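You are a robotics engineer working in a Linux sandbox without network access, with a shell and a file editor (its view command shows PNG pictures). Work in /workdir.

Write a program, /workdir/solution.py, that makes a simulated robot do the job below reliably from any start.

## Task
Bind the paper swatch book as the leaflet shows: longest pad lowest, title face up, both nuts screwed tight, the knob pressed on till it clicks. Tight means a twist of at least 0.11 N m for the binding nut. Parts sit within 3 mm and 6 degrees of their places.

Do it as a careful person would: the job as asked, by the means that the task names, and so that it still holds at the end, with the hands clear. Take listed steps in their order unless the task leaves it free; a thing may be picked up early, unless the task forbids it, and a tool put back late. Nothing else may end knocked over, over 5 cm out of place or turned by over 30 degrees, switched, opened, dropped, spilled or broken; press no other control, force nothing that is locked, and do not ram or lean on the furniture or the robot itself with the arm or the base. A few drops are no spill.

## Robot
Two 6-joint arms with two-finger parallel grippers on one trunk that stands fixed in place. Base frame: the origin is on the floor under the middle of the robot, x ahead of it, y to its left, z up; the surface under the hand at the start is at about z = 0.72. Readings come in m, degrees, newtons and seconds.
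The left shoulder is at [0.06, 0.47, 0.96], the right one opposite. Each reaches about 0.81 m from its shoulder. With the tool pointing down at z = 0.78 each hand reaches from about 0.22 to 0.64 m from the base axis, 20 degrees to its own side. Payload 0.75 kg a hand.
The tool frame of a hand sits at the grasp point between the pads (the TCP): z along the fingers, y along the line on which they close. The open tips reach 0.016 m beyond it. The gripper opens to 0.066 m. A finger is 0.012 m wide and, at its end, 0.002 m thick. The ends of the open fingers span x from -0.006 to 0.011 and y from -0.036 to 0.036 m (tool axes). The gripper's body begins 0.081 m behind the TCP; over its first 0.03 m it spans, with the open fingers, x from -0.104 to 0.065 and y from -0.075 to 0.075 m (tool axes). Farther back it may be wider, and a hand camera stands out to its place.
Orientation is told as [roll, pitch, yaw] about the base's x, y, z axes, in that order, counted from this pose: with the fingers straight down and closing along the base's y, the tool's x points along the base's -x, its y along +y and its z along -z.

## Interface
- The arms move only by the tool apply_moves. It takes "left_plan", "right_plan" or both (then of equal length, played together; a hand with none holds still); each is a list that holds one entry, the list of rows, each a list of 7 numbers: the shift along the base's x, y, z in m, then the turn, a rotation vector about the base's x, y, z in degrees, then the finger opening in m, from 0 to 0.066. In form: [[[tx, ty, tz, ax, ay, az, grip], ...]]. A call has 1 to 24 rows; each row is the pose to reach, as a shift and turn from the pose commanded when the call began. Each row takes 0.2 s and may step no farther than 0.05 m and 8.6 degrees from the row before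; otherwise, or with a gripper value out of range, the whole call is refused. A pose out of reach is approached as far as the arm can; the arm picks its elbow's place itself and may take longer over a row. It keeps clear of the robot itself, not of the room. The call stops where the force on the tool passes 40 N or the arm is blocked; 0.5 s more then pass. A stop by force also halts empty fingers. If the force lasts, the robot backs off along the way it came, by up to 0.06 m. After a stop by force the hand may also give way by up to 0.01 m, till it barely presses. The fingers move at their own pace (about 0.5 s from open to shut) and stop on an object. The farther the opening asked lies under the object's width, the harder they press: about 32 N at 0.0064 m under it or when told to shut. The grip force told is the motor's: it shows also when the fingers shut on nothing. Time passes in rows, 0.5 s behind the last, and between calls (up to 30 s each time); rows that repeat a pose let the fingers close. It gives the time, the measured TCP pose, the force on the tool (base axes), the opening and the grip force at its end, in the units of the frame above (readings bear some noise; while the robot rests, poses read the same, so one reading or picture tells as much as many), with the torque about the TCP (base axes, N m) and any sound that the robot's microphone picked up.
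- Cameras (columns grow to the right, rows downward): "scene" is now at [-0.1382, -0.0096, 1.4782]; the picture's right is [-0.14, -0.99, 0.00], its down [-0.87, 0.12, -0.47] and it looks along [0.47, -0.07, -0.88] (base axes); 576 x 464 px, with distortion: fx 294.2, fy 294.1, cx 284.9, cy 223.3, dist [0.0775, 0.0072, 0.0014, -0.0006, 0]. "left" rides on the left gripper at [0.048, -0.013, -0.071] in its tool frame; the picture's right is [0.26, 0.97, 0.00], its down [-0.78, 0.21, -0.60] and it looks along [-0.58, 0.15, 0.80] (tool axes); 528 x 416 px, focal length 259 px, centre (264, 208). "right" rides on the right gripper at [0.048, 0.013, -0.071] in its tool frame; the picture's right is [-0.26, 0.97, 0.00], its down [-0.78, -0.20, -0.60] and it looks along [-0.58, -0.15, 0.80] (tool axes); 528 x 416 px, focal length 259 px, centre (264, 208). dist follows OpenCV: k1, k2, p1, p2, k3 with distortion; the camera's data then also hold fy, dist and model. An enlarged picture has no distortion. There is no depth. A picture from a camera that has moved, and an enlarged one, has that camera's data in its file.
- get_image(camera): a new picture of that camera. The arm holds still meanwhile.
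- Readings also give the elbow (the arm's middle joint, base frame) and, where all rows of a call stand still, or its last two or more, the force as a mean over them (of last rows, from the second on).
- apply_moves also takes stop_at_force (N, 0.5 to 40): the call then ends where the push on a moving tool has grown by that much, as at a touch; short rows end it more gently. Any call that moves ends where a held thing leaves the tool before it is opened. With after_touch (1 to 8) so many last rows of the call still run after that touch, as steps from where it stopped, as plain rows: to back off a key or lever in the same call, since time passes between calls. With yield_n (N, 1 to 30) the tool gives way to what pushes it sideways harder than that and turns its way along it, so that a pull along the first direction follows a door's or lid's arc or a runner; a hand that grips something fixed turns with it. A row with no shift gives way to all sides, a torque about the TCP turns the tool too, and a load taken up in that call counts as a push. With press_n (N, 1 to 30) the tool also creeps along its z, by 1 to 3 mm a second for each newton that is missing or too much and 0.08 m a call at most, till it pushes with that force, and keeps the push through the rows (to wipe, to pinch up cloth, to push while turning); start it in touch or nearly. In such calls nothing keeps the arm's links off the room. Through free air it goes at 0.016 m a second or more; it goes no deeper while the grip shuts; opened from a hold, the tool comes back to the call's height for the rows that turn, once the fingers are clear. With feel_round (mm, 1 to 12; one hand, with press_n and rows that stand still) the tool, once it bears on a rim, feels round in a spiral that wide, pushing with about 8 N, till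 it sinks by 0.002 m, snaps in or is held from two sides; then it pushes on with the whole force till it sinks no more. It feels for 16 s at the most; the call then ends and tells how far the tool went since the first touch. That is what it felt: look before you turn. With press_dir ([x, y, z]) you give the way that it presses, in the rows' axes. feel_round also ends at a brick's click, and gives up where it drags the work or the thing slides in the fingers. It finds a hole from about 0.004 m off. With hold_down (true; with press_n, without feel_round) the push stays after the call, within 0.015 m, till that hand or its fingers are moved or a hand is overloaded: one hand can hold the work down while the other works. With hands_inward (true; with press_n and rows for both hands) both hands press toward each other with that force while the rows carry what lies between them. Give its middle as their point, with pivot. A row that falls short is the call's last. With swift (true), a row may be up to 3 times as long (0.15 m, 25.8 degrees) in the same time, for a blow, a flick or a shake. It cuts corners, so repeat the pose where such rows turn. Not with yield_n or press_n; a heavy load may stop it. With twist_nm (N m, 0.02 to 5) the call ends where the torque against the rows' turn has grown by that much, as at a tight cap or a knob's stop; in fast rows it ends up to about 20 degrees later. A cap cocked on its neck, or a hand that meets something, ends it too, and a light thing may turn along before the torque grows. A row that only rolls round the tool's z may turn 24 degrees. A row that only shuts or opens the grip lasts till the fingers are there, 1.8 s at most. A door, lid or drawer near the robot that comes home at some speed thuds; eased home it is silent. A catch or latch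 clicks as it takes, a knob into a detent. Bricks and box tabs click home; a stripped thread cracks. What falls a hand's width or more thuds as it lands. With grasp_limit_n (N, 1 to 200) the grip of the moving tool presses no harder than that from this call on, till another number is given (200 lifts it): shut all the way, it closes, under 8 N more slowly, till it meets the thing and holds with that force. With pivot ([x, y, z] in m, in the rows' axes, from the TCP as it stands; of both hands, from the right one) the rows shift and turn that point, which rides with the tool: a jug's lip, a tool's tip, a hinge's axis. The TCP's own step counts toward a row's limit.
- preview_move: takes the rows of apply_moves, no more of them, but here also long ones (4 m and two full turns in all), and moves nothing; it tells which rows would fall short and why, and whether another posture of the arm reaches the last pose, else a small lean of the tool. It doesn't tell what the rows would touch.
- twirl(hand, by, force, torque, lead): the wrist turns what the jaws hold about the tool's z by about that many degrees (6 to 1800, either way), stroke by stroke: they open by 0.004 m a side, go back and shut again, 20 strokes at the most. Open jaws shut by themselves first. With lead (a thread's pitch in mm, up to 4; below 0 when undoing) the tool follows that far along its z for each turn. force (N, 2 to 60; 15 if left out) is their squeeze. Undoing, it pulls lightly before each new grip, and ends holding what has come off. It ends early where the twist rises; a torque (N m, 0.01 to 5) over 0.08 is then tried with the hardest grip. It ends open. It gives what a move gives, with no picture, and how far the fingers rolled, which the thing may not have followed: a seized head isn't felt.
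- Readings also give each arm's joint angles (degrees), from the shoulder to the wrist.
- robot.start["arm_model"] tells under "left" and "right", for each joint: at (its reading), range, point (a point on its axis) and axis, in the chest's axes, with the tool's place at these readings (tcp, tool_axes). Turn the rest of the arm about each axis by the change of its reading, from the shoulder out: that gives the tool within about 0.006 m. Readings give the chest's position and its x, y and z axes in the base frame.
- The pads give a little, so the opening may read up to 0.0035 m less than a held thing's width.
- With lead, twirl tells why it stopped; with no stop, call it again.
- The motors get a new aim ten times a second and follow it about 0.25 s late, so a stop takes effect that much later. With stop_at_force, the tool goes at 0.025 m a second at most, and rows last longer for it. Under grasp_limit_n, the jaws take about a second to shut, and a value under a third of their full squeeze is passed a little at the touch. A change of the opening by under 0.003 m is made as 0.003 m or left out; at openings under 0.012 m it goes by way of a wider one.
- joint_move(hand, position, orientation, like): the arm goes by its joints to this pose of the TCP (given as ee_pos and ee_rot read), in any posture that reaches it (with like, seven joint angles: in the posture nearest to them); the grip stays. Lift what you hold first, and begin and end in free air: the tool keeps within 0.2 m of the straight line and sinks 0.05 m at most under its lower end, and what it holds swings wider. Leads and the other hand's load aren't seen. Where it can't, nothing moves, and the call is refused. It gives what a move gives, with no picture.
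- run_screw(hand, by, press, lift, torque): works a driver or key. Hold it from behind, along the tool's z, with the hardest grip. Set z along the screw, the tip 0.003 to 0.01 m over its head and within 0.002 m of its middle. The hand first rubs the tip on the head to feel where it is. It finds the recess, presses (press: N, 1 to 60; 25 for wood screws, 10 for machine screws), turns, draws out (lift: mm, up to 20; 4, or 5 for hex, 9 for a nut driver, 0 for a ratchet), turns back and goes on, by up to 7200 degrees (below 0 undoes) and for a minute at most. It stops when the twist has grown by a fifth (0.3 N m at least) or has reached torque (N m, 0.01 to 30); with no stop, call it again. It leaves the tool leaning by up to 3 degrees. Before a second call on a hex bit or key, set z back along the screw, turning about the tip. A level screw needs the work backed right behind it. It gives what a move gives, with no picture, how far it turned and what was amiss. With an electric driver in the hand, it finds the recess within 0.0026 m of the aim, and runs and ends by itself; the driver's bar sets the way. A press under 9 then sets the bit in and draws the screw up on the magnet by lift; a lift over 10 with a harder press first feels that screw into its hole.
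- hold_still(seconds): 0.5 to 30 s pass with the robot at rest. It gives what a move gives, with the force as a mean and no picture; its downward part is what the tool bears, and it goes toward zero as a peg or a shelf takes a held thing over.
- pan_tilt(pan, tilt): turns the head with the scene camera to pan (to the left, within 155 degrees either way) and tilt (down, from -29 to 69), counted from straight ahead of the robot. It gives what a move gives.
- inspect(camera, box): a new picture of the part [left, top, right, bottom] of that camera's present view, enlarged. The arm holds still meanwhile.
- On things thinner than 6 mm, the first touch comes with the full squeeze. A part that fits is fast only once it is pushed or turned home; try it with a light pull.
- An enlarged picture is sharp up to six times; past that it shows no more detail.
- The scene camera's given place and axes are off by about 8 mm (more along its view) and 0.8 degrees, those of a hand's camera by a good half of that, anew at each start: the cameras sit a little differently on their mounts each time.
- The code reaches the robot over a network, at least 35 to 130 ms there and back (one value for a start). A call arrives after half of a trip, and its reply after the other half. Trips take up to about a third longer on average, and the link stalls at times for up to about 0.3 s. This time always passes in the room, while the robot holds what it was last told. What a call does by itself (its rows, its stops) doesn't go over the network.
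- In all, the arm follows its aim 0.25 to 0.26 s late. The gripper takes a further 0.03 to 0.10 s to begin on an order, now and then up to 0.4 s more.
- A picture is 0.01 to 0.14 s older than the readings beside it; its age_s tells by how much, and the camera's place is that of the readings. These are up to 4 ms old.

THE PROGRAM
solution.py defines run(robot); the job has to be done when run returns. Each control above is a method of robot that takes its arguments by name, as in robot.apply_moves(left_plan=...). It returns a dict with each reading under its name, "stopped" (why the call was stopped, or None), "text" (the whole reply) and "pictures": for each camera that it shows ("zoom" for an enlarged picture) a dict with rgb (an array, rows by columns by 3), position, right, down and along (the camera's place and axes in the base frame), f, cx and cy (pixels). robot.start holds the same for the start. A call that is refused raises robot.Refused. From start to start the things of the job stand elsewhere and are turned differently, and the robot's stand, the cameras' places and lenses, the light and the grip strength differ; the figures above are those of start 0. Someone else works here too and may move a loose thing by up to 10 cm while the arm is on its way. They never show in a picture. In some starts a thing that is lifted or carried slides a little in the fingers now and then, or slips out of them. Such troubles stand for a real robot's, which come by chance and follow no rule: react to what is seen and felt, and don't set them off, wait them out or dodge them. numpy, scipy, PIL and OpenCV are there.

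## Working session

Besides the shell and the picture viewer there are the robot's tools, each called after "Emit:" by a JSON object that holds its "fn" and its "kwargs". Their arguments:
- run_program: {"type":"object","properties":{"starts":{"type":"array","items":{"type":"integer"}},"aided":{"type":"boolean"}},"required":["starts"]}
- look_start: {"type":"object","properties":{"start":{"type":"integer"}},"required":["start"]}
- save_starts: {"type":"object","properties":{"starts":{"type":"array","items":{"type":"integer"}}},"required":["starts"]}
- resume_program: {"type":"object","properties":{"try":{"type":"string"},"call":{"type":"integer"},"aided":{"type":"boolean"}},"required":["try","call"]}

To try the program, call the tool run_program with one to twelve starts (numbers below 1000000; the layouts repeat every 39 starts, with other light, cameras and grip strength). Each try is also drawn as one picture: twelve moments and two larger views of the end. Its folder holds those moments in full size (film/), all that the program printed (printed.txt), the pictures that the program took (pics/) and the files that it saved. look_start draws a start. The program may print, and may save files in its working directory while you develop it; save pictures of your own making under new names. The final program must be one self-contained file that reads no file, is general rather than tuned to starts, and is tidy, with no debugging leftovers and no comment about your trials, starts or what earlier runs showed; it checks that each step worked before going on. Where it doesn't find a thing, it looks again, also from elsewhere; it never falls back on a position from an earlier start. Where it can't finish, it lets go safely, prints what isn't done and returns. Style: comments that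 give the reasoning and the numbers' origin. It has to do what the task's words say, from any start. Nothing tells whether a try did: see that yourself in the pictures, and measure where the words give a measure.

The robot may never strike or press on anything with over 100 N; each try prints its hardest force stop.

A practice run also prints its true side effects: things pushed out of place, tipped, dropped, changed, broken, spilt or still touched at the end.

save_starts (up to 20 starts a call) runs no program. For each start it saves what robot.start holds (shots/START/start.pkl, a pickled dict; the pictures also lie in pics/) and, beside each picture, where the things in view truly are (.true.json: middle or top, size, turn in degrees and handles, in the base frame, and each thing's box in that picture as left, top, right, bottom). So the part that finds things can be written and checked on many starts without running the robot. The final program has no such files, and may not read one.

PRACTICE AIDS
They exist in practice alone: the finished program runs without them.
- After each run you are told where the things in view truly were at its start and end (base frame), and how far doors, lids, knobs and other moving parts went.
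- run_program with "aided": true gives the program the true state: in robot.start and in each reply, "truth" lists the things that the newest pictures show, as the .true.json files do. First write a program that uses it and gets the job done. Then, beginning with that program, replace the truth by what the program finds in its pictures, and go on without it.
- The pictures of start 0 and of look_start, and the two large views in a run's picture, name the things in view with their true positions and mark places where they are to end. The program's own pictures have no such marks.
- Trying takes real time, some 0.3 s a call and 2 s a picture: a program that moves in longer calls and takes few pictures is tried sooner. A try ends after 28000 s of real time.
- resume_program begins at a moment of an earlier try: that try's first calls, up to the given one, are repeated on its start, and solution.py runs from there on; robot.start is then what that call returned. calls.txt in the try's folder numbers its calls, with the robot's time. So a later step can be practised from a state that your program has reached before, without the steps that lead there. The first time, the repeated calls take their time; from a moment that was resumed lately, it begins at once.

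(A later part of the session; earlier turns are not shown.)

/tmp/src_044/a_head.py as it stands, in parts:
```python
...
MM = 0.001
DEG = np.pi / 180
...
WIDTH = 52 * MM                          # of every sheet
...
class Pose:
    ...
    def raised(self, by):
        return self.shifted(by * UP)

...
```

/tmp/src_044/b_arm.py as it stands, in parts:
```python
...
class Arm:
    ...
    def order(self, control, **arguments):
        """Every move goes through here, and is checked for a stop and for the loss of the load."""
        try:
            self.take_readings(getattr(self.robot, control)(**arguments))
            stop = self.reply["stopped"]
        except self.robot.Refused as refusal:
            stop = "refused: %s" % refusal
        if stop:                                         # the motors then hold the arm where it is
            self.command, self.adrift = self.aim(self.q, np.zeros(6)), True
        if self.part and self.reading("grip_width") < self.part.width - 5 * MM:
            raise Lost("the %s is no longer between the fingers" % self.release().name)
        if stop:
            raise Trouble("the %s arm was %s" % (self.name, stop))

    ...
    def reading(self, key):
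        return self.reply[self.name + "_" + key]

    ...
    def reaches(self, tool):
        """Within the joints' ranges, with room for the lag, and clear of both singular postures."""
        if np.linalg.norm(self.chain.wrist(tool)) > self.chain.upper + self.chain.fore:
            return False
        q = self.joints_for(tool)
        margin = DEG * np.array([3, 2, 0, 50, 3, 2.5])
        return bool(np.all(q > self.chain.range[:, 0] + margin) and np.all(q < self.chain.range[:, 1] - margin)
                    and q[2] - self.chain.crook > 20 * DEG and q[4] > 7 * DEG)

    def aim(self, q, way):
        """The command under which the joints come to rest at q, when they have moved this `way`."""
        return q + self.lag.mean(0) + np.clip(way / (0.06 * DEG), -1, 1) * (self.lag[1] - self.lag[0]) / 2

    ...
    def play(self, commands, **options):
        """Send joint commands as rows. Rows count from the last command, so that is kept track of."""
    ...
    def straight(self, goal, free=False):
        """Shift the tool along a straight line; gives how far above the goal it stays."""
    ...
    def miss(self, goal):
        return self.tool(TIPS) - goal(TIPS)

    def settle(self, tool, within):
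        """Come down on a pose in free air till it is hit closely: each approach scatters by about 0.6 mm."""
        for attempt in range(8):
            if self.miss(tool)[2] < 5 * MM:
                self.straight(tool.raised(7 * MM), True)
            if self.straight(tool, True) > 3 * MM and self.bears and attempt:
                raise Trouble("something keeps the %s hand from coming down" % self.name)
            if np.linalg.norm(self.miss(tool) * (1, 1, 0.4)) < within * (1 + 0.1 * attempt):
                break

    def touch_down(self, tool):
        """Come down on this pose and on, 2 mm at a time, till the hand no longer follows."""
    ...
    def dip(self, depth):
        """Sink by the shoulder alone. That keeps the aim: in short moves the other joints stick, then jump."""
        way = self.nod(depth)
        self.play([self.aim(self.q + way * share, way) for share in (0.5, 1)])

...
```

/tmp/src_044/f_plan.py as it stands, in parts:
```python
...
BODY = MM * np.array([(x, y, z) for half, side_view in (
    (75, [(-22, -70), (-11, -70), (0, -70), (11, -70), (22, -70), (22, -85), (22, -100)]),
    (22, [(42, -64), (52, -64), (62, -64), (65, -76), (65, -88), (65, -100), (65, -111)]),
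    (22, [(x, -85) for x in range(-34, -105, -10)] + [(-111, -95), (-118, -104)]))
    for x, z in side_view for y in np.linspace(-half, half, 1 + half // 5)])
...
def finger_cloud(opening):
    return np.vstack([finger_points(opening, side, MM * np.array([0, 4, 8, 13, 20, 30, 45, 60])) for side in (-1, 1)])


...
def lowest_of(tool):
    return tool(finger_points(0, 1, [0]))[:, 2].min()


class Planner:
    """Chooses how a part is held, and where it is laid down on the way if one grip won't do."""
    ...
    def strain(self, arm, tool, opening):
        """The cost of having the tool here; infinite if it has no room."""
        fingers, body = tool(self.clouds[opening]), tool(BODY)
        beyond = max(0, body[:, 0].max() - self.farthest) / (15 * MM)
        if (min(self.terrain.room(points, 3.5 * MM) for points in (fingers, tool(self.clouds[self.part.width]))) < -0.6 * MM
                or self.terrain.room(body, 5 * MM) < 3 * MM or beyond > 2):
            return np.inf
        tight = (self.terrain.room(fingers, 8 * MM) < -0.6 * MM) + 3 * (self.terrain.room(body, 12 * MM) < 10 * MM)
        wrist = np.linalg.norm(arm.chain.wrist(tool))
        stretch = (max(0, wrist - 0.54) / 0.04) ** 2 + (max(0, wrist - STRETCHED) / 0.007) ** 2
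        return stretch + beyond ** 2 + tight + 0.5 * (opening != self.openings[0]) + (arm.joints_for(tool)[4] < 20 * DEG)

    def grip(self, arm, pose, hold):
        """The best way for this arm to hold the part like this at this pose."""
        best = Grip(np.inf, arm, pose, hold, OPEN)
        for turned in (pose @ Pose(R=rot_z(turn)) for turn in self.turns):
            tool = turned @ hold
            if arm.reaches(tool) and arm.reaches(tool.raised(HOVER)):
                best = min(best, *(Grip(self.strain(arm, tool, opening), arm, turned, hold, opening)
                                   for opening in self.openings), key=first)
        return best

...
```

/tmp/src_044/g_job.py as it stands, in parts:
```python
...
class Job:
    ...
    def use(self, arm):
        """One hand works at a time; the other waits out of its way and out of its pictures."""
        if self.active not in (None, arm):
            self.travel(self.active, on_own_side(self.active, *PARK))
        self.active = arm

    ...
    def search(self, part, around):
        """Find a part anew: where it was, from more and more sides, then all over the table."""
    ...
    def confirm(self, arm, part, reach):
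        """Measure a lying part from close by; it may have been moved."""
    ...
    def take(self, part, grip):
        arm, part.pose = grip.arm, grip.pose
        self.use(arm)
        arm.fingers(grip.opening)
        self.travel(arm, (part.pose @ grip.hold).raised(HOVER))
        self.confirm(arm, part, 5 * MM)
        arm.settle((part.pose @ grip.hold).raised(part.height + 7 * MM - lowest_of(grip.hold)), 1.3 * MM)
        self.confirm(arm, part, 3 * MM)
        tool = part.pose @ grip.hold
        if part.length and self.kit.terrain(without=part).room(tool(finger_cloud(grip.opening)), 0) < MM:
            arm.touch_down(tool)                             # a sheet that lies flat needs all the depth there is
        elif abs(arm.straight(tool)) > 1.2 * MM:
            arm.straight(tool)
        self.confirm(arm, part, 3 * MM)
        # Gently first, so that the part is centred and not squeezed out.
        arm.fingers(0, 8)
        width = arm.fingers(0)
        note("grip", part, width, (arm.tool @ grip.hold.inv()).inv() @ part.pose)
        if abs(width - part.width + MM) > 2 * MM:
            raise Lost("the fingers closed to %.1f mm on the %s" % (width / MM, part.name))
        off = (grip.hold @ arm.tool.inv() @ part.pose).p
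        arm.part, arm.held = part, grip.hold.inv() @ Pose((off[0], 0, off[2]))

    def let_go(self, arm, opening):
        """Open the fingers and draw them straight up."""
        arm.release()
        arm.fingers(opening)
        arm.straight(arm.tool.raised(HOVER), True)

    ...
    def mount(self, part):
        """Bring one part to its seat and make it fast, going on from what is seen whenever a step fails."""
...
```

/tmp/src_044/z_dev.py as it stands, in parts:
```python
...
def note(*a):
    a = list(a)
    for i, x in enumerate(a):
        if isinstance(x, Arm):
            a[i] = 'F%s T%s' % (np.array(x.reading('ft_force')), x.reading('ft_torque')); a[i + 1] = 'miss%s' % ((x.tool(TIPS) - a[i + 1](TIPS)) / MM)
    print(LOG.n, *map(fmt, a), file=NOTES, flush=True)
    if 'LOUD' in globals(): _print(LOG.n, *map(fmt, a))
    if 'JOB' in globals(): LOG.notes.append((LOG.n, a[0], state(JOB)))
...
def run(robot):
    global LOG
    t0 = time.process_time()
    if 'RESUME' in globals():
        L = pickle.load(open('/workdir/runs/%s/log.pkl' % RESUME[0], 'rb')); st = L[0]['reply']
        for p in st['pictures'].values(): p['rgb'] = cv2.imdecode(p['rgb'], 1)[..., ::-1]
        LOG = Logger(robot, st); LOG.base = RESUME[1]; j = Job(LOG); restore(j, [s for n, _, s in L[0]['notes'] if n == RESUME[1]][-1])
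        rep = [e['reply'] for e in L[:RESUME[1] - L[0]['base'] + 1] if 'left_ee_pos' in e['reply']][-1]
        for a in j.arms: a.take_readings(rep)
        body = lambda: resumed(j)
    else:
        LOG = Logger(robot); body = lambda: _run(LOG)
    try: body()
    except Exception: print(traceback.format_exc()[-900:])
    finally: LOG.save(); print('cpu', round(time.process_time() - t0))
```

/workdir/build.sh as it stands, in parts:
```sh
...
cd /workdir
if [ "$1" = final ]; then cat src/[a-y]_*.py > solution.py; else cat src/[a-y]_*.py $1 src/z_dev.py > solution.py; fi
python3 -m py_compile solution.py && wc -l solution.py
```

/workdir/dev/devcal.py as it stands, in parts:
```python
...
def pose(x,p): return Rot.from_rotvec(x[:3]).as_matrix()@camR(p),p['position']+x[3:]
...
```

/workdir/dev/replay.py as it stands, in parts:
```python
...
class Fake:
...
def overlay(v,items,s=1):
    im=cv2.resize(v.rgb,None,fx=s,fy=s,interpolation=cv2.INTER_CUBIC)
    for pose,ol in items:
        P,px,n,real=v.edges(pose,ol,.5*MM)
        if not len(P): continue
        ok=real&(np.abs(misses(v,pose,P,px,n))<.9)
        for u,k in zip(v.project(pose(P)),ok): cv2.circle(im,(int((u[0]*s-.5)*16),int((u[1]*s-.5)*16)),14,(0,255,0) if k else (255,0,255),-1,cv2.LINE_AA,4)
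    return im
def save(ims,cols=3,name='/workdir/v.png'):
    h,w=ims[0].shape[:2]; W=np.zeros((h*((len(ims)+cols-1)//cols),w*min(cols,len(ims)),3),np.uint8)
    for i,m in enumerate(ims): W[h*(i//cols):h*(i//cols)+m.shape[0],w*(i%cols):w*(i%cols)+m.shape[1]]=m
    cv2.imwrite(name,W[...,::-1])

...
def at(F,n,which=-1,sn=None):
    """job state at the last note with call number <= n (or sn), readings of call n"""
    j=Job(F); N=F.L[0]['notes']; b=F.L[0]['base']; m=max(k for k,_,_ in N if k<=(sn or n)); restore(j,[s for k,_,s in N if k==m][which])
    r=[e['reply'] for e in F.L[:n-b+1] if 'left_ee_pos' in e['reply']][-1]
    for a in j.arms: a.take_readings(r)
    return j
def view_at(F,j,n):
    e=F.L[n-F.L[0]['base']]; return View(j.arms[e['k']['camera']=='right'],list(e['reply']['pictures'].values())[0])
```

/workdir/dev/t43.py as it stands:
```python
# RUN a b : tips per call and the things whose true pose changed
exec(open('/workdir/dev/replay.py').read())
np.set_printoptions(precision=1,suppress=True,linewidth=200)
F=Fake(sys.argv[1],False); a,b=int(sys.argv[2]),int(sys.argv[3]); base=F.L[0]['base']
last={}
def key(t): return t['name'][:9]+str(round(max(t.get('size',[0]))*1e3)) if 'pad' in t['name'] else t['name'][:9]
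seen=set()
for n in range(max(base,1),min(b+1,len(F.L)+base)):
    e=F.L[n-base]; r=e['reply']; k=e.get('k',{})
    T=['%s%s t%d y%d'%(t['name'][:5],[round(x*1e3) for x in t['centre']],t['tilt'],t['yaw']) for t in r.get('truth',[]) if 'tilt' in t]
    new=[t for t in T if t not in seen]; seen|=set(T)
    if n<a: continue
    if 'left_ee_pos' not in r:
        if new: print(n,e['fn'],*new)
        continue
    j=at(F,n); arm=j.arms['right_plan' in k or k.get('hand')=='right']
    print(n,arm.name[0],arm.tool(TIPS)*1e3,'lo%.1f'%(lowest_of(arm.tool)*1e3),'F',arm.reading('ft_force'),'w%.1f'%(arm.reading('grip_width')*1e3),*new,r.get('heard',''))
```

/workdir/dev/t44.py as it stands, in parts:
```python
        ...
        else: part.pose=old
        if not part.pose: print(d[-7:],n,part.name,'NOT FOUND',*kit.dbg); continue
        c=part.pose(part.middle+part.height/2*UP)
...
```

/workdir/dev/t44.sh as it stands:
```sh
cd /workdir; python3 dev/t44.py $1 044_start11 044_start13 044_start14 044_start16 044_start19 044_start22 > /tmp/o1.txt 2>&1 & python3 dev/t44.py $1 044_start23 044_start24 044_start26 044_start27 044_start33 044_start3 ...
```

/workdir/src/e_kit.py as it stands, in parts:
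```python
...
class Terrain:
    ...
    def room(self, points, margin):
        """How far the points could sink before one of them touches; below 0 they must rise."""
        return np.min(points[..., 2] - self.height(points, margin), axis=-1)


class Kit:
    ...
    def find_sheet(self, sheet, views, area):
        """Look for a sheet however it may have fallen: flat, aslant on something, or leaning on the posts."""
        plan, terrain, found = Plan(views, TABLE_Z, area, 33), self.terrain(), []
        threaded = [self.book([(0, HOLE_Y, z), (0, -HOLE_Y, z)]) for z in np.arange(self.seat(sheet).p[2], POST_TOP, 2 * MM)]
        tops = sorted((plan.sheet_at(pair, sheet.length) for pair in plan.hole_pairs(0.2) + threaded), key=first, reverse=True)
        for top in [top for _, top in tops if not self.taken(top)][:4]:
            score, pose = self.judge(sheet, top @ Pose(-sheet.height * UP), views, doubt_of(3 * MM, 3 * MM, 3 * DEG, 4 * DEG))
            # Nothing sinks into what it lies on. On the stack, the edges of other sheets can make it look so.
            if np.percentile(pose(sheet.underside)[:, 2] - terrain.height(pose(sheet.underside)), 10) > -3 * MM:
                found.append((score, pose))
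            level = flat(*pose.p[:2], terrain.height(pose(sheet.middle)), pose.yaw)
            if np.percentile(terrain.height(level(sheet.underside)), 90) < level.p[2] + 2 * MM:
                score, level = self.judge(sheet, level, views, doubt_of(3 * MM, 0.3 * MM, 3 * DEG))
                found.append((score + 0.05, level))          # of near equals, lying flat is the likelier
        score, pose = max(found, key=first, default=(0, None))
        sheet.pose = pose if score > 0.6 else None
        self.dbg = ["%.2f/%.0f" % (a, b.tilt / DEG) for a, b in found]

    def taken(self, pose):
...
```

```bash
cd /workdir; grep -v "hover\|touched" runs/044_start19/notes.txt | awk '($1>=530 && $1<=620) || ($1==">>" && $2>=530 && $2<=620) || $1>1040 || ($1==">>" && $2>1040)' | cut -c1-150 | head -60; python3 dev/t43.py 044_start19 536 541;  cat > /tmp/t13.py <<'E'
exec(open('/workdir/dev/replay.py').read())
F=Fake('044_start19'); j=at(F,550); ims=[]
for n in [k for k in range(540,551) if F.L[k]['fn']=='get_image']:
    j=at(F,n,sn=550); v=view_at(F,j,n); p=j.kit.cover; ims.append(overlay(v,[(p.pose,p.outline)]))
n0=[k for k,nm,_ in F.L[0]['notes'] if nm=='search' and k>1000][0]
for n in [k for k in range(n0-12,n0+1) if F.L[k]['fn']=='get_image'][-3:]:
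    j=at(F,n,sn=n0); ims.append(view_at(F,j,n).rgb)
save(ims,3)
E
python3 /tmp/t13.py
```

```text
>> 85 85 STOPPED on purpose: drop of the 142 mm pad
>> 85 the 142 mm pad is no longer between the fingers; trying again
>> 210 210 STOPPED on purpose: drop of the 118 mm pad
>> 210 the left arm was stopped on purpose: drop of the 118 mm pad; trying again
>> 277 277 STOPPED on purpose: drop of the 110 mm pad
>> 277 the 110 mm pad is no longer between the fingers; trying again
>> 369 369 STOPPED on purpose: drop of the 94 mm pad
>> 369 the 94 mm pad is no longer between the fingers; trying again
>> 481 481 STOPPED on purpose: drop of the 86 mm pad
>> 481 the 86 mm pad is no longer between the fingers; trying again
530 grip front  51.1mm [-1.2 -0.2 1.2|0.2 -0.1 0.3]
533 held front  [439.0 -73.2 797.2|0.0 -1.1 0.1] 0.99 [0.6 0.3 0.8|0.1 -1.0 0.1]
533 book front  [462.7 -74.5 730.9|-0.0 -0.0 -0.2] 0.98 1.00
>> 537 537 STOPPED on purpose: drop of the front cover
>> 537 the front cover is no longer between the fingers; trying again
550 search front  [422.3 -69.6 777.2|-7.9 0.5 -179.3] 3
550 plan front  r(422,-70,777 y-179|x-5 h0 l0 lo-1.0 o66 c0.2) r(463,-75,775 y-0|x-5 h0 l0 lo-1.0 o66 c0.2)
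554 confirm front  [420.2 -68.7 780.2|-8.5 -0.1 -179.3] 0.44
>> 554 the front cover is not where it was seen; trying again
561 search front  [422.6 -69.9 779.5|12.8 4.1 178.3] 3
561 plan front  r(423,-70,780 y179|x-5 h0 l0 lo-1.0 o66 c1.4) r(463,-75,775 y-0|x-5 h0 l0 lo-1.0 o66 c0.2)
565 confirm front  [419.8 -68.2 782.5|15.1 4.0 178.8] 0.36
>> 565 the front cover is not where it was seen; trying again
572 search front  None 3
578 search front  [462.0 -69.5 789.4|0.9 -17.4 -0.2] 6
578 plan front  r(462,-70,789 y-0|x-5 h0 l15 lo-1.0 o66 c0.0) r(463,-75,775 y-0|x-5 h0 l15 lo-1.0 o66 c0.0)
582 confirm front  [461.4 -69.5 787.7|-0.1 -17.0 0.1] 0.97
588 confirm front  [461.2 -69.6 787.3|-0.2 -16.7 0.0] 0.95
590 confirm front  [461.2 -69.7 787.8|-0.1 -16.8 0.1] 0.96
592 grip front  51.1mm [0.3 -0.2 1.2|0.1 0.0 0.0]
595 held front  [438.0 -72.9 797.4|0.1 -0.5 0.5] 1.00 [0.2 0.3 0.2|0.1 -0.3 0.3]
595 book front  [463.4 -74.2 731.2|-0.0 -0.0 -0.1] 0.98 1.00
604 entered front  True [-0.2 -0.6 -3.7] [-1.0, -1.1, 1.3]
606 caught front  [ 0.4  0.6 -12.7] -14.3mm [0.3, 0.1, 8.7]
609 caught front  [ 0.3  0.1 -12.7] -14.3mm [-3.8, -4.2, 6.8]
611 down front  [-0.3 0.  3. ] 2.4mm [-3.2, -3.3, 5.6]
614 seated front  1.00 [-0.8 -0.4 0.0|-0.5 -0.7 -0.7]
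614 fitted front 
614 plan spine  l(520,147,742 y-0|x1 h0 l15 lo-2.5 o66 c0.0) l(379,15,732 y0|x1 h0 l15 lo-2.5 o66 c0.0)
618 confirm spine  [518.8 146.7 742.4|-0.0 -0.0 -0.3] 0.93
620 confirm spine  [519.1 146.5 742.2|-0.0 -0.0 -0.3] 0.96
>> 693 693 STOPPED on purpose: drop of the first nut
>> 693 the first nut is no longer between the fingers; trying again
>> 838 The first nut is down. Twist: 0.15 N m by the motors, 0.19 N m by the grip.
>> 852 852 STOPPED on purpose: drop of the second nut
>> 852 the second nut is no longer between the fingers; trying again
1041 stroke 59 False 0.12 0.10 [ 0.6 -0.6 -1.2] 0.0mm
1044 stroke 59 True 0.20 0.19 [1. 0.3 0.1] 32.70
1047 stroke 59 False 0.08 0.07 [ 0.9 -1.6 -1. ] 0.0mm
1050 stroke 59 True 0.18 0.17 [1. 0.2 0.1] 33.00
1053 stroke 59 False 0.10 0.09 [ 1.2 -1.1 -1.8] 0.10
1053 twist 0.100
>> 1054 The second nut is down. Twist: 0.10 N m by the motors, 0.19 N m by the grip.
1054 fitted second
1054 plan knob r(461,-150,732 y-67|x2 h0 l20 lo6.5 o32 c0.0) r(315,-76,740 y180|x2 h0 l20 lo6.5 o32 c0.0)
1057 confirm knob [461.2 -148.9 731.9|0.0 -0.0 -67.5] 1.00
1063 confirm knob [461.2 -148.8 731.7|0.0 -0.0 -67.5] 1.00
1066 confirm knob [461.3 -148.6 731.3|-0.0 -0.0 -67.5] 0.96
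1068 grip knob 16.3mm [-2.1 -0.6 -0.8|-0.3 0.1 0.3]
1070 held knob [336.2 -76.2 750.4|0.6 0.4 -179.9] 0.94 [0.1 0.2 0.0|-0.0 -0.0 0.0]
536 r [459.6 -72.3 797.4] lo796.1 F [5.5, 5.6, -5.0] w51.1 front[444, -72, 799] t1 y-90 
537 r [460.4 -72.4 791.4] lo790.1 F [0.8, 2.1, 4.3] w0.0 front[442, -67, 782] t14 y-90 
538 r [459.7 -73.6 791.6] lo790.3 F [-2.2, -3.6, -0.3] w8.1 swatc[422, -75, 752] t0 y-90 swatc[426, -73, 756] t0 y-92 swatc[430, -74, 760] t0 y-90 swatc[434, -74, 764] t0 y-90 swatc[438, -74, 768] t0 y-90 front[441, -69, 781] t16 y-90 
539 r [455.7 -77.3 811.7] lo810.5 F [-0.6, 0.1, -4.8] w8.1 
540 r [456.4 -78.  811.3] lo810.1 F [6.1, 6.8, -2.5] w8.1 
541 r [456.  -78.2 812.8] lo811.6 F [0.9, 0.3, -4.7] w8.1 
```

View /workdir/v.png

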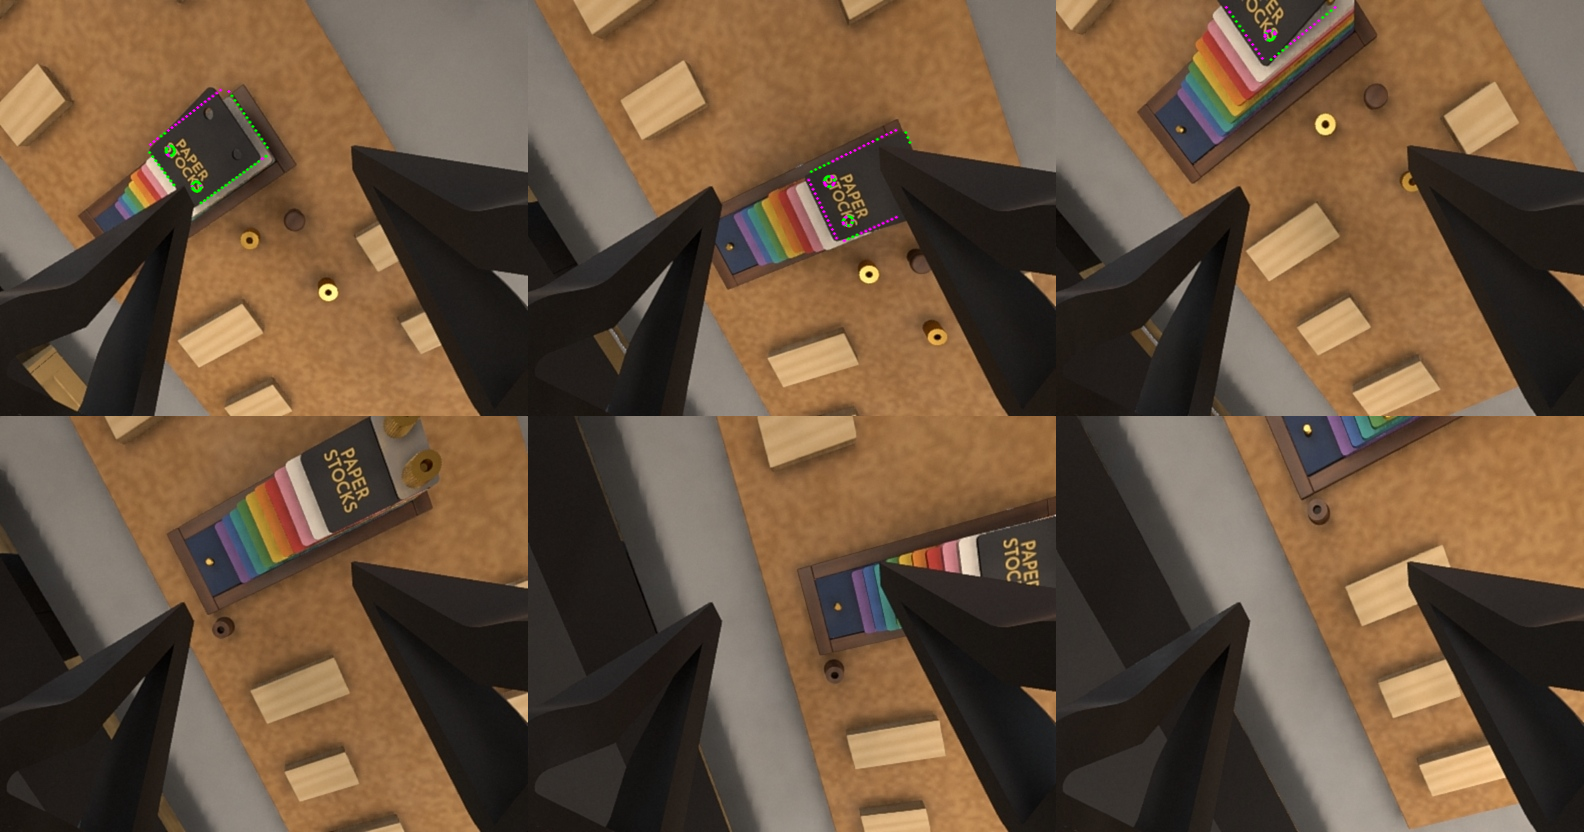

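```bash
cd /workdir; python3 - <<'E'
def sub(p,a,b):
    s=open(p).read(); assert s.count(a)==1,(p,a,s.count(a)); open(p,'w').write(s.replace(a,b))
sub('src/b_arm.py','''        if stop:                                         # the motors then hold the arm where it is
''','''        if stop or "out of reach" in self.reply["text"]:     # the motors then hold the arm where it is
''')
sub('src/b_arm.py','''        """Within the joints' ranges, with room for the lag, and clear of both singular postures."""''',
 '''        """Within the joints' ranges, with room for the lag, and clear of both singular postures and of the trunk."""''')
sub('src/b_arm.py','''and q[2] - self.chain.crook > 20 * DEG and q[4] > 7 * DEG)''','''and self.chain.crook + 20 * DEG < q[2] < 155 * DEG and q[4] > 7 * DEG)''')
sub('src/b_arm.py','''            if np.linalg.norm(self.miss(tool) * (1, 1, 0.4)) < within * (1 + 0.1 * attempt):
                break
''','''            if np.linalg.norm(self.miss(tool) * (1, 1, 0.4)) < within * (1 + 0.1 * attempt):
                return
        self.adrift = True                               # that would explain a miss that stays
''')
sub('src/f_plan.py','''        fingers, body = tool(self.clouds[opening]), tool(BODY)
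        beyond = max(0, body[:, 0].max() - self.farthest) / (15 * MM)
        if (min(self.terrain.room(points, 3.5 * MM) for points in (fingers, tool(self.clouds[self.part.width]))) < -0.6 * MM
                or self.terrain.room(body, 5 * MM) < 3 * MM or beyond > 2):
            return np.inf
        tight = (self.terrain.room(fingers, 8 * MM) < -0.6 * MM) + 3 * (self.terrain.room(body, 12 * MM) < 10 * MM)
''','''        body, slope = tool(BODY), abs(tool.R[2, 1])
        beyond = max(0, body[:, 0].max() - self.farthest) / (15 * MM)
        # Beside a sheet that lies aslant, the lower finger meets the ground early and follows it as it shuts.
        fingers = np.vstack([tool.raised(slope * (2 * MM + (each - self.part.width) / 2))(self.clouds[each])
                             for each in (opening, self.part.width)])
        if self.terrain.room(fingers, 1.5 * MM) < -2 * MM or self.terrain.room(body, 5 * MM) < 3 * MM or beyond > 2:
            return np.inf
        tight = (sum(cost for margin, cost in ((3.5 * MM, 12), (8 * MM, 1)) if self.terrain.room(fingers, margin) < -0.6 * MM)
                 + 3 * (self.terrain.room(body, 12 * MM) < 10 * MM))
''')
sub('src/g_job.py','''        arm.settle((part.pose @ grip.hold).raised(part.height + 7 * MM - lowest_of(grip.hold)), 1.3 * MM)
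        self.confirm(arm, part, 3 * MM)
        tool = part.pose @ grip.hold
        if part.length and self.kit.terrain(without=part).room(tool(finger_cloud(grip.opening)), 0) < MM:
            arm.touch_down(tool)                             # a sheet that lies flat needs all the depth there is
        elif abs(arm.straight(tool)) > 1.2 * MM:
            arm.straight(tool)
        self.confirm(arm, part, 3 * MM)
''','''        arm.settle(part.pose @ grip.hold.raised(part.height + 7 * MM - lowest_of(grip.hold)), 1.3 * MM)
        self.confirm(arm, part, 3 * MM)
        tool, terrain = part.pose @ grip.hold, self.kit.terrain(without=part)
        beside, between = terrain.room(tool(finger_cloud(grip.opening)), 0), terrain.room(tool(finger_cloud(part.width)), 2 * MM)
        if part.length and between < min(MM, beside - MM) and part.pose.tilt < 3 * DEG:
            self.skim(arm, part, grip)
        else:
            if part.length and beside < MM:
                arm.touch_down(tool)                         # a sheet that lies flat needs all the depth there is
            elif abs(arm.straight(tool)) > 1.2 * MM:
                arm.straight(tool)
            self.confirm(arm, part, 3 * MM)
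''')
sub('src/g_job.py','''    def let_go(self''','''    def skim(self, arm, part, grip):
        """Set the fingers round a sheet that lies on another, which they must not pinch too.

        Pictures do not tell the height well enough for that, so the fingertips first feel the top face.
        """
        def tool(depth):
            return (part.pose @ grip.hold).raised(part.height - lowest_of(grip.hold) - depth)

        arm.fingers(WIDTH - 10 * MM)                         # on the face, and yet clear of the posts
        arm.touch_down(tool(0))
        part.pose = part.pose.raised(arm.miss(tool(0))[2])
        note("skim", part, part.pose, arm.reading("ft_force"))
        arm.straight(tool(-7 * MM))
        arm.fingers(grip.opening)
        arm.settle(tool(-2 * MM), 0.9 * MM)
        for _ in range(4):                                   # by ever smaller steps to 0.6 of its thickness
            if (rest := arm.miss(tool(0.6 * part.height))[2]) > 0.3 * MM:
                arm.dip(0.7 * rest)
            note("skim", arm.miss(tool(0)) / MM)
        arm.play([arm.aim(arm.q, np.zeros(6))])              # no push is left that could let it creep down

    def let_go(self''')
E
python3 --version; sh dev/t44.sh p | sed 's/\[[-0-9. ]*|[-0-9. ]*\] err \[[^]]*\]//' | grep -v " ON"
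```

```text
Python 3.13.15
start11 76 142 m  tilt 16/16 r|x-5 h0 l15 lo0.0 o66 c0.0)
start13 95 142 m  tilt 0/0 r|x-5 h0 l20 lo0.0 o66 c0.0)
start13 225 118 m  tilt 15/16 r|x-48 h180 l20 lo-2.5 o66 c0.1) relay
start13 322 102 m  tilt 19/18 r|x-39 h180 l15 lo0.0 o66 c13.0) relay
start14 166 126 m  tilt 8/10 r|x-4 h0 l15 lo-2.5 o66 c0.0)
start14 227 118 m  tilt 0/0 r|x-4 h0 l15 lo-2.5 o66 c0.0)
start14 296 110 m  tilt 18/18 r|x-4 h0 l15 lo-2.5 o66 c0.0)
start14 352 102 m  tilt 33/33 r|x-39 h0 l10 lo0.0 o66 c0.0) relay
start16 274 110 m  tilt 20/18 r|x-4 h0 l15 lo-2.5 o66 c1.0)
start16 335 102 m  tilt 18/16 r|x-5 h180 l0 lo0.0 o66 c0.0)
start19 103 142 m  tilt 22/21 r|x-4 h0 l15 lo-2.5 o66 c0.0)
start19 289 110 m  tilt 0/0 r|x-5 h0 l15 lo0.0 o66 c0.0)
start19 380 94 mm  tilt 13/10 l|x-12 h0 l15 lo-2.5 o66 c0.0) relay
start19 550 front  tilt 5/16 r|x-5 h0 l0 lo-1.0 o66 c0.2)
start19 561 front  tilt 9/16 r|x-5 h0 l0 lo-1.0 o66 c1.4)
start19 578 front  tilt 17/16 r|x-5 h0 l20 lo-1.0 o66 c0.0)
start22 122 142 m  tilt 2/3 r|x-4 h0 l35 lo-2.5 o66 c3.1)
start23 67 142 m  tilt 0/0 r|x-4 h0 l30 lo-2.5 o66 c0.4)
start23 140 134 m  tilt 2/0 r|x-4 h0 l15 lo-2.5 o66 c0.0)
start24 92 142 m  tilt 10/9 r|x-5 h0 l0 lo-2.5 o66 c0.2)
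start24 193 126 m  tilt 17/17 r|x-4 h0 l15 lo-2.5 o66 c1.0)
start24 432 86 mm  tilt 12/11 l|x-32 h180 l25 lo-2.5 o66 c0.1) relay
start24 566 spine  tilt 3/0 r|x-0 h0 l20 lo0.0 o66 c0.0)
start26 178 126 m  tilt 13/13 r|x-5 h0 l30 lo-0.0 o66 c0.0)
start27 95 142 m  tilt 0/0 r|x-5 h0 l15 lo0.0 o66 c0.0)
start27 187 126 m  tilt 0/0 r|x-5 h0 l15 lo0.0 o66 c0.0)
start27 325 118 m  tilt 3/0 r|x-4 h0 l15 lo-2.5 o66 c0.0)
start27 406 110 m  tilt 10/8 r|x-5 h0 l15 lo0.0 o66 c13.0)
start33 133 142 m  tilt 0/0 l|x-38 h180 l15 lo-2.5 o66 c0.0) relay
start33 252 126 m  tilt 0/0 r|x-4 h0 l35 lo-2.5 o66 c0.0)
start33 415 102 m  tilt 0/0 r|x-4 h0 l30 lo-2.5 o66 c0.0)
start33 607 front  tilt 7/0 r|x-44 h0 l25 lo0.0 o66 c13.0) relay
start37 70 142 m  tilt 0/0 r|x-6 h0 l35 lo0.0 o66 c0.4)
start37 177 126 m  tilt 20/17 r|x-5 h180 l0 lo0.0 o66 c0.0)
```

```bash
cd /workdir; python3 - <<'E'
def sub(p,a,b):
    s=open(p).read(); assert s.count(a)==1,(p,a,s.count(a)); open(p,'w').write(s.replace(a,b))
sub('src/e_kit.py','''        self.dbg = ["%.2f/%.0f" % (a, b.tilt / DEG) for a, b in found]
''','')
sub('src/f_plan.py','''    def grip(self, arm, pose, hold):''','''    def stacked(self, tool, opening):
        """Whether the sheet lies in line on another one, which the open fingers pass and would pinch too."""
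        between = self.terrain.room(tool(self.clouds[self.part.width]), 2 * MM)
        return bool(self.part.length) and between < 0.5 * MM and between < self.terrain.room(tool(self.clouds[opening]), 0) - MM

    def grip(self, arm, pose, hold):''')
sub('src/f_plan.py','''                 + 3 * (self.terrain.room(body, 12 * MM) < 10 * MM))''','''                 + 3 * (self.terrain.room(body, 12 * MM) < 10 * MM) + 2 * self.stacked(tool, opening))''')
sub('src/g_job.py','''        tool, terrain = part.pose @ grip.hold, self.kit.terrain(without=part)
        beside, between = terrain.room(tool(finger_cloud(grip.opening)), 0), terrain.room(tool(finger_cloud(part.width)), 2 * MM)
        if part.length and between < min(MM, beside - MM) and part.pose.tilt < 3 * DEG:
            self.skim(arm, part, grip)
        else:
            if part.length and beside < MM:
''','''        tool, planner = part.pose @ grip.hold, Planner(self.kit, self.arms, part)
        if part.pose.tilt < 3 * DEG and planner.stacked(tool.raised(-2 * MM), grip.opening):
            self.skim(arm, part, grip)
        else:
            if part.length and planner.terrain.room(tool(finger_cloud(grip.opening)), 0) < MM:
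''')
s=open('dev/t44.py').read().replace("*kit.dbg","");open('dev/t44.py','w').write(s)
sub('src/z_dev.py','''    if 'RESUME' in globals():
        L = pickle''','''    if 'RESUME' in globals():
        global RESUME
        if isinstance(RESUME, list):
            def far(c):
                L = pickle.load(open('/workdir/runs/%s/log.pkl' % c[0], 'rb')); b = L[0]['base']
                im = cv2.imdecode(list(L[c[1] - b]['reply']['pictures'].values())[0]['rgb'], 1)[..., ::-1]
                mine = [p for k, p in robot.start['pictures'].items() if p['rgb'].shape == im.shape]
                return min(np.abs(p['rgb'].astype(int) - im).mean() for p in mine)
            RESUME = min(RESUME, key=far); _print(RESUME)
        L = pickle''')
E
cat > dev/r2.py <<'E'
RESUME=[('044_start27',187),('044_start23',140),('044_start14',352),('044_start13',322),('044_start33',607),('044_start37',177)]
LOUD=0
def resumed(job):
    part=[p for p in job.kit.parts if not p.fitted][0]
    around=part.pose(part.middle); part.pose=None; job.search(part,around)
    job.mount(part)
    job.use(None)
E
sed -i 's/^LOUD=0$//' dev/r2.py; ./build.sh dev/r2.py
```

```text
1741 solution.py
```

Emit:
{"fn": "resume_program", "kwargs": {"try": "044_start27", "call": 187, "aided": true}}

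```text
start 27: the program ran to its end; ended at 349 s after 47 calls; force stops 0; side effects: none; picture: runs/045_start27/film.png
truly, at the start (base frame, m): swatch pad middle [0.341, 0.097, 0.741], turned -90.0 degrees; swatch pad middle [0.337, -0.259, 0.741], turned -90.0 degrees; swatch pad middle [0.333, -0.435, 0.741], turned -90.0 degrees; swatch pad middle [0.329, 0.185, 0.741], turned -90.0 degrees; swatch pad middle [0.325, 0.009, 0.741], turned -90.0 degrees; swatch pad middle [0.321, -0.347, 0.741], turned -90.0 degrees; swatch pad middle [0.503, 0.185, 0.741], turned -90.0 degrees; swatch pad middle [0.507, 0.009, 0.741], turned -90.0 degrees; swatch pad middle [0.511, -0.347, 0.741], turned -90.0 degrees; front cover middle [0.516, -0.259, 0.74], turned -90.0 degrees; spine strip middle [0.52, 0.097, 0.74], turned -90.0 degrees; binding nut middle [0.428, -0.338, 0.735], turned 128.0 degrees; binding nut middle [0.501, -0.148, 0.735], turned 29.0 degrees; pull knob middle [0.51, -0.459, 0.737], turned 135.0 degrees; posted back cover middle [0.39, -0.125, 0.758], turned -90.0 degrees; swatch kit board middle [0.41, -0.125, 0.729], turned -90.0 degrees
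truly, at the end (base frame, m): swatch pad middle [0.404, -0.125, 0.737], turned -90.0 degrees; swatch pad middle [0.409, -0.128, 0.741], turned -88.0 degrees; swatch pad middle [0.413, -0.125, 0.745], turned -90.0 degrees; swatch pad middle [0.329, 0.185, 0.741], turned -90.0 degrees; swatch pad middle [0.325, 0.009, 0.741], turned -90.0 degrees; swatch pad middle [0.321, -0.347, 0.741], turned -90.0 degrees; swatch pad middle [0.503, 0.185, 0.741], turned -90.0 degrees; swatch pad middle [0.507, 0.009, 0.741], turned -90.0 degrees; swatch pad middle [0.511, -0.347, 0.741], turned -90.0 degrees; front cover middle [0.516, -0.259, 0.74], turned -90.0 degrees; spine strip middle [0.52, 0.097, 0.74], turned -90.0 degrees; binding nut middle [0.428, -0.338, 0.735], turned 128.0 degrees; binding nut middle [0.501, -0.148, 0.735], turned 29.0 degrees; pull knob middle [0.51, -0.459, 0.737], turned 135.0 degrees; posted back cover middle [0.39, -0.125, 0.758], turned -90.0 degrees; swatch kit board middle [0.41, -0.125, 0.729], turned -90.0 degrees
truly, parts that move: embossing roller carrier plate slides from 0 (shut) to 250 (open) mm: 0 at the start, 0 to 0 on the way, 0 at the end
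('044_start27', 187)
cpu 7
```

Emit:
{"fn": "resume_program", "kwargs": {"try": "044_start14", "call": 352, "aided": true}}

```text
start 14: the program ran to its end; ended at 659 s after 66 calls; force stops 0; side effects: none; picture: runs/046_start14/film.png
truly, at the start (base frame, m): swatch pad middle [0.341, 0.147, 0.741], turned -90.0 degrees; swatch pad middle [0.337, -0.209, 0.741], turned -90.0 degrees; swatch pad middle [0.333, -0.385, 0.741], turned -90.0 degrees; swatch pad middle [0.329, 0.235, 0.741], turned -90.0 degrees; swatch pad middle [0.325, 0.059, 0.741], turned -90.0 degrees; swatch pad middle [0.321, -0.297, 0.741], turned -90.0 degrees; swatch pad middle [0.503, 0.235, 0.741], turned -90.0 degrees; swatch pad middle [0.507, 0.059, 0.741], turned -90.0 degrees; swatch pad middle [0.511, -0.297, 0.741], turned -90.0 degrees; front cover middle [0.516, -0.209, 0.74], turned -90.0 degrees; spine strip middle [0.52, 0.147, 0.74], turned -90.0 degrees; binding nut middle [0.614, -0.192, 0.726], turned -71.0 degrees; binding nut middle [0.456, 0.112, 0.735], turned -172.0 degrees; pull knob middle [0.425, -0.154, 0.737], turned -92.0 degrees; posted back cover middle [0.39, -0.075, 0.758], turned -90.0 degrees; swatch kit board middle [0.41, -0.075, 0.729], turned -90.0 degrees
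truly, at the end (base frame, m): swatch pad middle [0.406, -0.075, 0.737], turned -90.0 degrees; swatch pad middle [0.41, -0.076, 0.741], turned -90.0 degrees; swatch pad middle [0.413, -0.075, 0.745], turned -91.0 degrees; swatch pad middle [0.418, -0.074, 0.749], turned -91.0 degrees; swatch pad middle [0.421, -0.075, 0.753], turned -91.0 degrees; swatch pad middle [0.426, -0.077, 0.757], turned -88.0 degrees; swatch pad middle [0.503, 0.235, 0.741], turned -90.0 degrees; swatch pad middle [0.507, 0.059, 0.741], turned -90.0 degrees; swatch pad middle [0.511, -0.297, 0.741], turned -90.0 degrees; front cover middle [0.516, -0.209, 0.74], turned -90.0 degrees; spine strip middle [0.52, 0.147, 0.74], turned -90.0 degrees; binding nut middle [0.456, 0.112, 0.735], turned -171.0 degrees; pull knob middle [0.429, -0.168, 0.737], turned -156.0 degrees; posted back cover middle [0.39, -0.075, 0.758], turned -90.0 degrees; swatch kit board middle [0.41, -0.075, 0.729], turned -90.0 degrees
truly, parts that move: embossing roller carrier plate slides from 0 (shut) to 250 (open) mm: 0 at the start, 0 to 0 on the way, 0 at the end
('044_start14', 352)
cpu 9
```

```bash
cd /workdir; grep -v "hover\|touched" runs/045_start27/notes.txt | cut -c1-150;  python3 dev/t43.py 045_start27 203 222 | cut -c1-170; grep -v "hover\|touched" runs/046_start14/notes.txt | cut -c1-150 | head -16; python3 dev/t43.py 046_start14 366 384 | cut -c1-170
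```

```text
193 search 126 mm [447.0 -133.9 746.9|0.0 -0.0 -1.5] 3
193 plan 126 mm r(447,-134,747 y-1|x-5 h0 l15 lo0.0 o66 c0.0) r(462,-131,750 y-1|x-5 h0 l15 lo0.0 o66 c0.0)
197 confirm 126 mm [445.4 -133.4 746.8|0.0 -0.0 -1.2] 0.85
201 confirm 126 mm [445.5 -133.1 746.3|0.0 -0.0 -1.2] 0.85
204 skim 126 mm [445.5 -133.1 745.9|0.0 -0.0 -1.2] [1.2, 1.2, 8.5]
208 skim [-2.1 -1.1 -3.7]
208 skim [-2.1 -1.1 -3.7]
208 skim [-2.1 -1.1 -3.7]
208 skim [-2.1 -1.1 -3.7]
211 grip 126 mm 51.3mm [2.6 0.1 -0.3|0.5 -0.3 -0.1]
214 held 126 mm [439.9 -130.1 798.4|0.4 -1.4 0.4] 0.98 [0.7 0.3 0.9|0.4 -1.2 1.0]
214 book 126 mm [461.7 -131.6 731.8|-0.0 -0.0 -0.6] 1.00 1.00
219 entered 126 mm True [-0.9 -0. -5.2] [-3.5, -3.7, 1.0]
221 caught 126 mm [ 1.5  1.6 -12.2] -43.7mm [-0.9, 0.3, 11.9]
224 caught 126 mm [ 1.2  1.8 -11.9] -43.7mm [-2.8, -1.1, 11.1]
230 down 126 mm [-1.2 0.7 0.9] 0.3mm [-3.1, -3.3, 3.8]
233 seated 126 mm 0.98 [0.5 0.5 1.7|0.2 -0.8 -0.1]
233 fitted 126 mm
>> 234 cpu 7
203 r [ 441.8 -132.8  751.4] lo750.1 F [-6.3, -7.7, 5.0] w41.8 swatc[398, -126, 745] t0 y-91 
204 r [ 442.5 -131.5  751.1] lo749.8 F [1.2, 1.2, 8.5] w41.8 swatc[405, -124, 737] t0 y-90 swatc[398, -125, 745] t0 y-91 
205 r [ 442.  -132.4  758.5] lo757.2 F [6.3, 6.2, -4.7] w42.2 poste[391, -125, 758] t0 y-90 
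206 r [ 441.7 -132.6  758.4] lo757.1 F [6.6, 6.6, -4.4] w66.0 
207 r [ 440.7 -132.3  752.8] lo751.5 F [1.6, 0.6, 2.7] w66.0 
208 r [ 438.6 -134.1  747.4] lo746.1 F [-4.2, -5.1, 2.3] w66.0 
209 r [ 439.  -133.8  747.6] lo746.3 F [-0.5, 0.7, 0.1] w66.0 
210 r [ 437.9 -133.5  747.5] lo746.2 F [-4.9, -4.8, 1.1] w51.7 swatc[410, -128, 741] t0 y-88 swatc[398, -128, 745] t0 y-90 
211 r [ 438.1 -133.1  747.6] lo746.3 F [-0.9, -1.3, -0.6] w51.3 swatc[398, -127, 745] t0 y-90 
212 r [ 431.8 -130.2  799.2] lo797.8 F [1.9, 1.8, 3.7] w51.0 swatc[392, -125, 797] t1 y-89 poste[390, -126, 758] t0 y-90 
214 get_image swatc[392, -125, 796] t1 y-89
215 r [ 453.5 -132.7  800. ] lo798.9 F [-6.9, -6.6, 0.6] w51.0 swatc[414, -126, 799] t1 y-90 
216 r [ 454.9 -128.9  794.7] lo793.5 F [-3.8, -4.6, 2.5] w51.0 swatc[415, -123, 793] t1 y-90 
217 r [ 453.9 -130.6  799.7] lo798.4 F [6.5, 6.4, -3.7] w51.0 swatc[414, -124, 798] t1 y-90 
218 r [ 454.9 -130.3  794.2] lo793.0 F [0.0, 0.5, 2.1] w51.0 swatc[415, -124, 792] t1 y-90 
219 r [ 452.8 -131.7  785.4] lo784.2 F [-3.5, -3.7, 1.0] w51.0 swatc[413, -125, 784] t1 y-90 
220 r [ 454.5 -130.2  779.2] lo778.0 F [-2.5, -0.7, 4.0] w51.0 swatc[406, -124, 737] t0 y-90 swatc[414, -124, 777] t1 y-90 
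221 r [ 455.2 -130.   778.2] lo777.0 F [-0.9, 0.3, 11.9] w51.0 swatc[406, -124, 738] t1 y-90 swatc[410, -127, 742] t1 y-88 swatc[415, -124, 777] t0 y-90 poste[391, -125, 
222 r [ 453.2 -131.5  782.8] lo781.6 F [3.0, 4.6, -4.5] w51.0 swatc[410, -127, 741] t0 y-88 swatc[413, -125, 781] t1 y-90 
358 search 102 mm [441.4 -119.6 744.3|33.9 -0.8 -0.2] 3
358 plan 102 mm r(441,-120,744 y-0|x-61 h180 l15 lo0.0 o66 c0.0) r(402,-205,739 y0|x-61 h180 l15 lo0.0 o66 c0.0)
362 confirm 102 mm [442.6 -118.7 742.4|33.5 0.6 -0.0] 0.97
370 confirm 102 mm [442.4 -118.6 742.5|33.3 0.6 -0.0] 0.98
373 confirm 102 mm [442.9 -118.6 742.3|33.4 0.6 0.0] 0.98
375 grip 102 mm 50.7mm [-5.4 0.4 -2.8|-0.7 0.5 0.1]
377 held 102 mm [404.2 -204.3 759.7|-1.0 0.1 0.8] 1.00 [0.0 0.0 0.3|-1.3 0.5 0.3]
385 plan 102 mm r(402,-205,739 y0|x-4 h0 l15 lo-2.5 o66 c0.0) r(465,-75,758 y0|x-4 h0 l15 lo-2.5 o66 c0.0)
389 confirm 102 mm [400.7 -203.5 738.5|0.0 -0.0 0.6] 0.94
393 confirm 102 mm [400.8 -203.3 738.6|0.0 -0.0 0.6] 0.92
396 confirm 102 mm [400.8 -203.3 738.6|0.0 -0.0 0.6] 0.94
398 grip 102 mm 51.2mm [0.2 -0.6 0.8|-0.1 -0.0 -0.0]
401 held 102 mm [437.7 -75.1 789.4|-1.3 0.4 0.6] 0.99 [-0.2 0.3 0.4|-0.6 -0.2 0.5]
401 book 102 mm [465.0 -74.1 728.6|-0.0 -0.0 0.4] 0.96 1.00
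409 entered 102 mm True [-1.4 -1.2 -5.4] [-2.6, -3.2, 3.1]
411 caught 102 mm [ 0.8  0.2 -12.4] -28.7mm [-10.2, -10.9, 15.1]
366 r [ 383.5 -125.8  759.6] lo758.5 F [2.6, 1.4, -5.3] w65.9 
367 r [ 383.5 -125.   753.8] lo752.7 F [2.2, 0.6, 2.7] w65.9 
368 r [ 383.  -125.6  759.1] lo758.0 F [6.2, 4.1, -4.5] w65.9 
369 r [ 382.4 -125.6  752.8] lo751.7 F [0.0, -0.3, 2.4] w65.9 
371 r [ 385.8 -121.6  749.7] lo748.5 F [-7.9, -8.5, 15.4] w65.5 
372 r [ 386.7 -120.2  749.4] lo748.3 F [0.7, -4.8, 19.4] w65.4 
374 r [ 387.  -121.   745.7] lo744.6 F [-3.2, -4.6, 10.6] w51.2 swatc[401, -120, 745] t32 y-90 
375 r [ 387.1 -121.   745.7] lo744.6 F [-3.0, -5.8, 12.2] w50.7 
376 r [ 348.5 -204.8  763.1] lo761.9 F [0.8, -0.2, 2.0] w50.7 swatc[362, -204, 762] t1 y-89 
378 r [ 347.3 -203.   750.4] lo749.1 F [-0.6, 0.3, 2.7] w50.7 swatc[361, -203, 749] t1 y-90 
379 r [ 347.  -202.7  758.5] lo757.3 F [5.9, 3.6, -4.6] w50.7 swatc[361, -203, 758] t1 y-90 
380 r [ 347.4 -204.2  750.6] lo749.3 F [0.0, 1.0, 2.8] w50.7 swatc[361, -204, 750] t1 y-90 
381 r [ 347.2 -204.5  757.9] lo756.7 F [5.9, 4.6, -3.8] w50.7 swatc[361, -204, 757] t1 y-90 
382 r [ 346.1 -205.5  749.5] lo748.2 F [-1.4, -1.1, 3.2] w50.7 swatc[360, -205, 748] t1 y-90 
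383 r [ 347.6 -204.1  742.3] lo741.0 F [-4.8, -4.3, 3.9] w50.7 swatc[361, -204, 741] t0 y-90 
384 r [ 347.8 -204.4  742.2] lo740.9 F [-1.2, -2.0, 0.3] w65.7 
```

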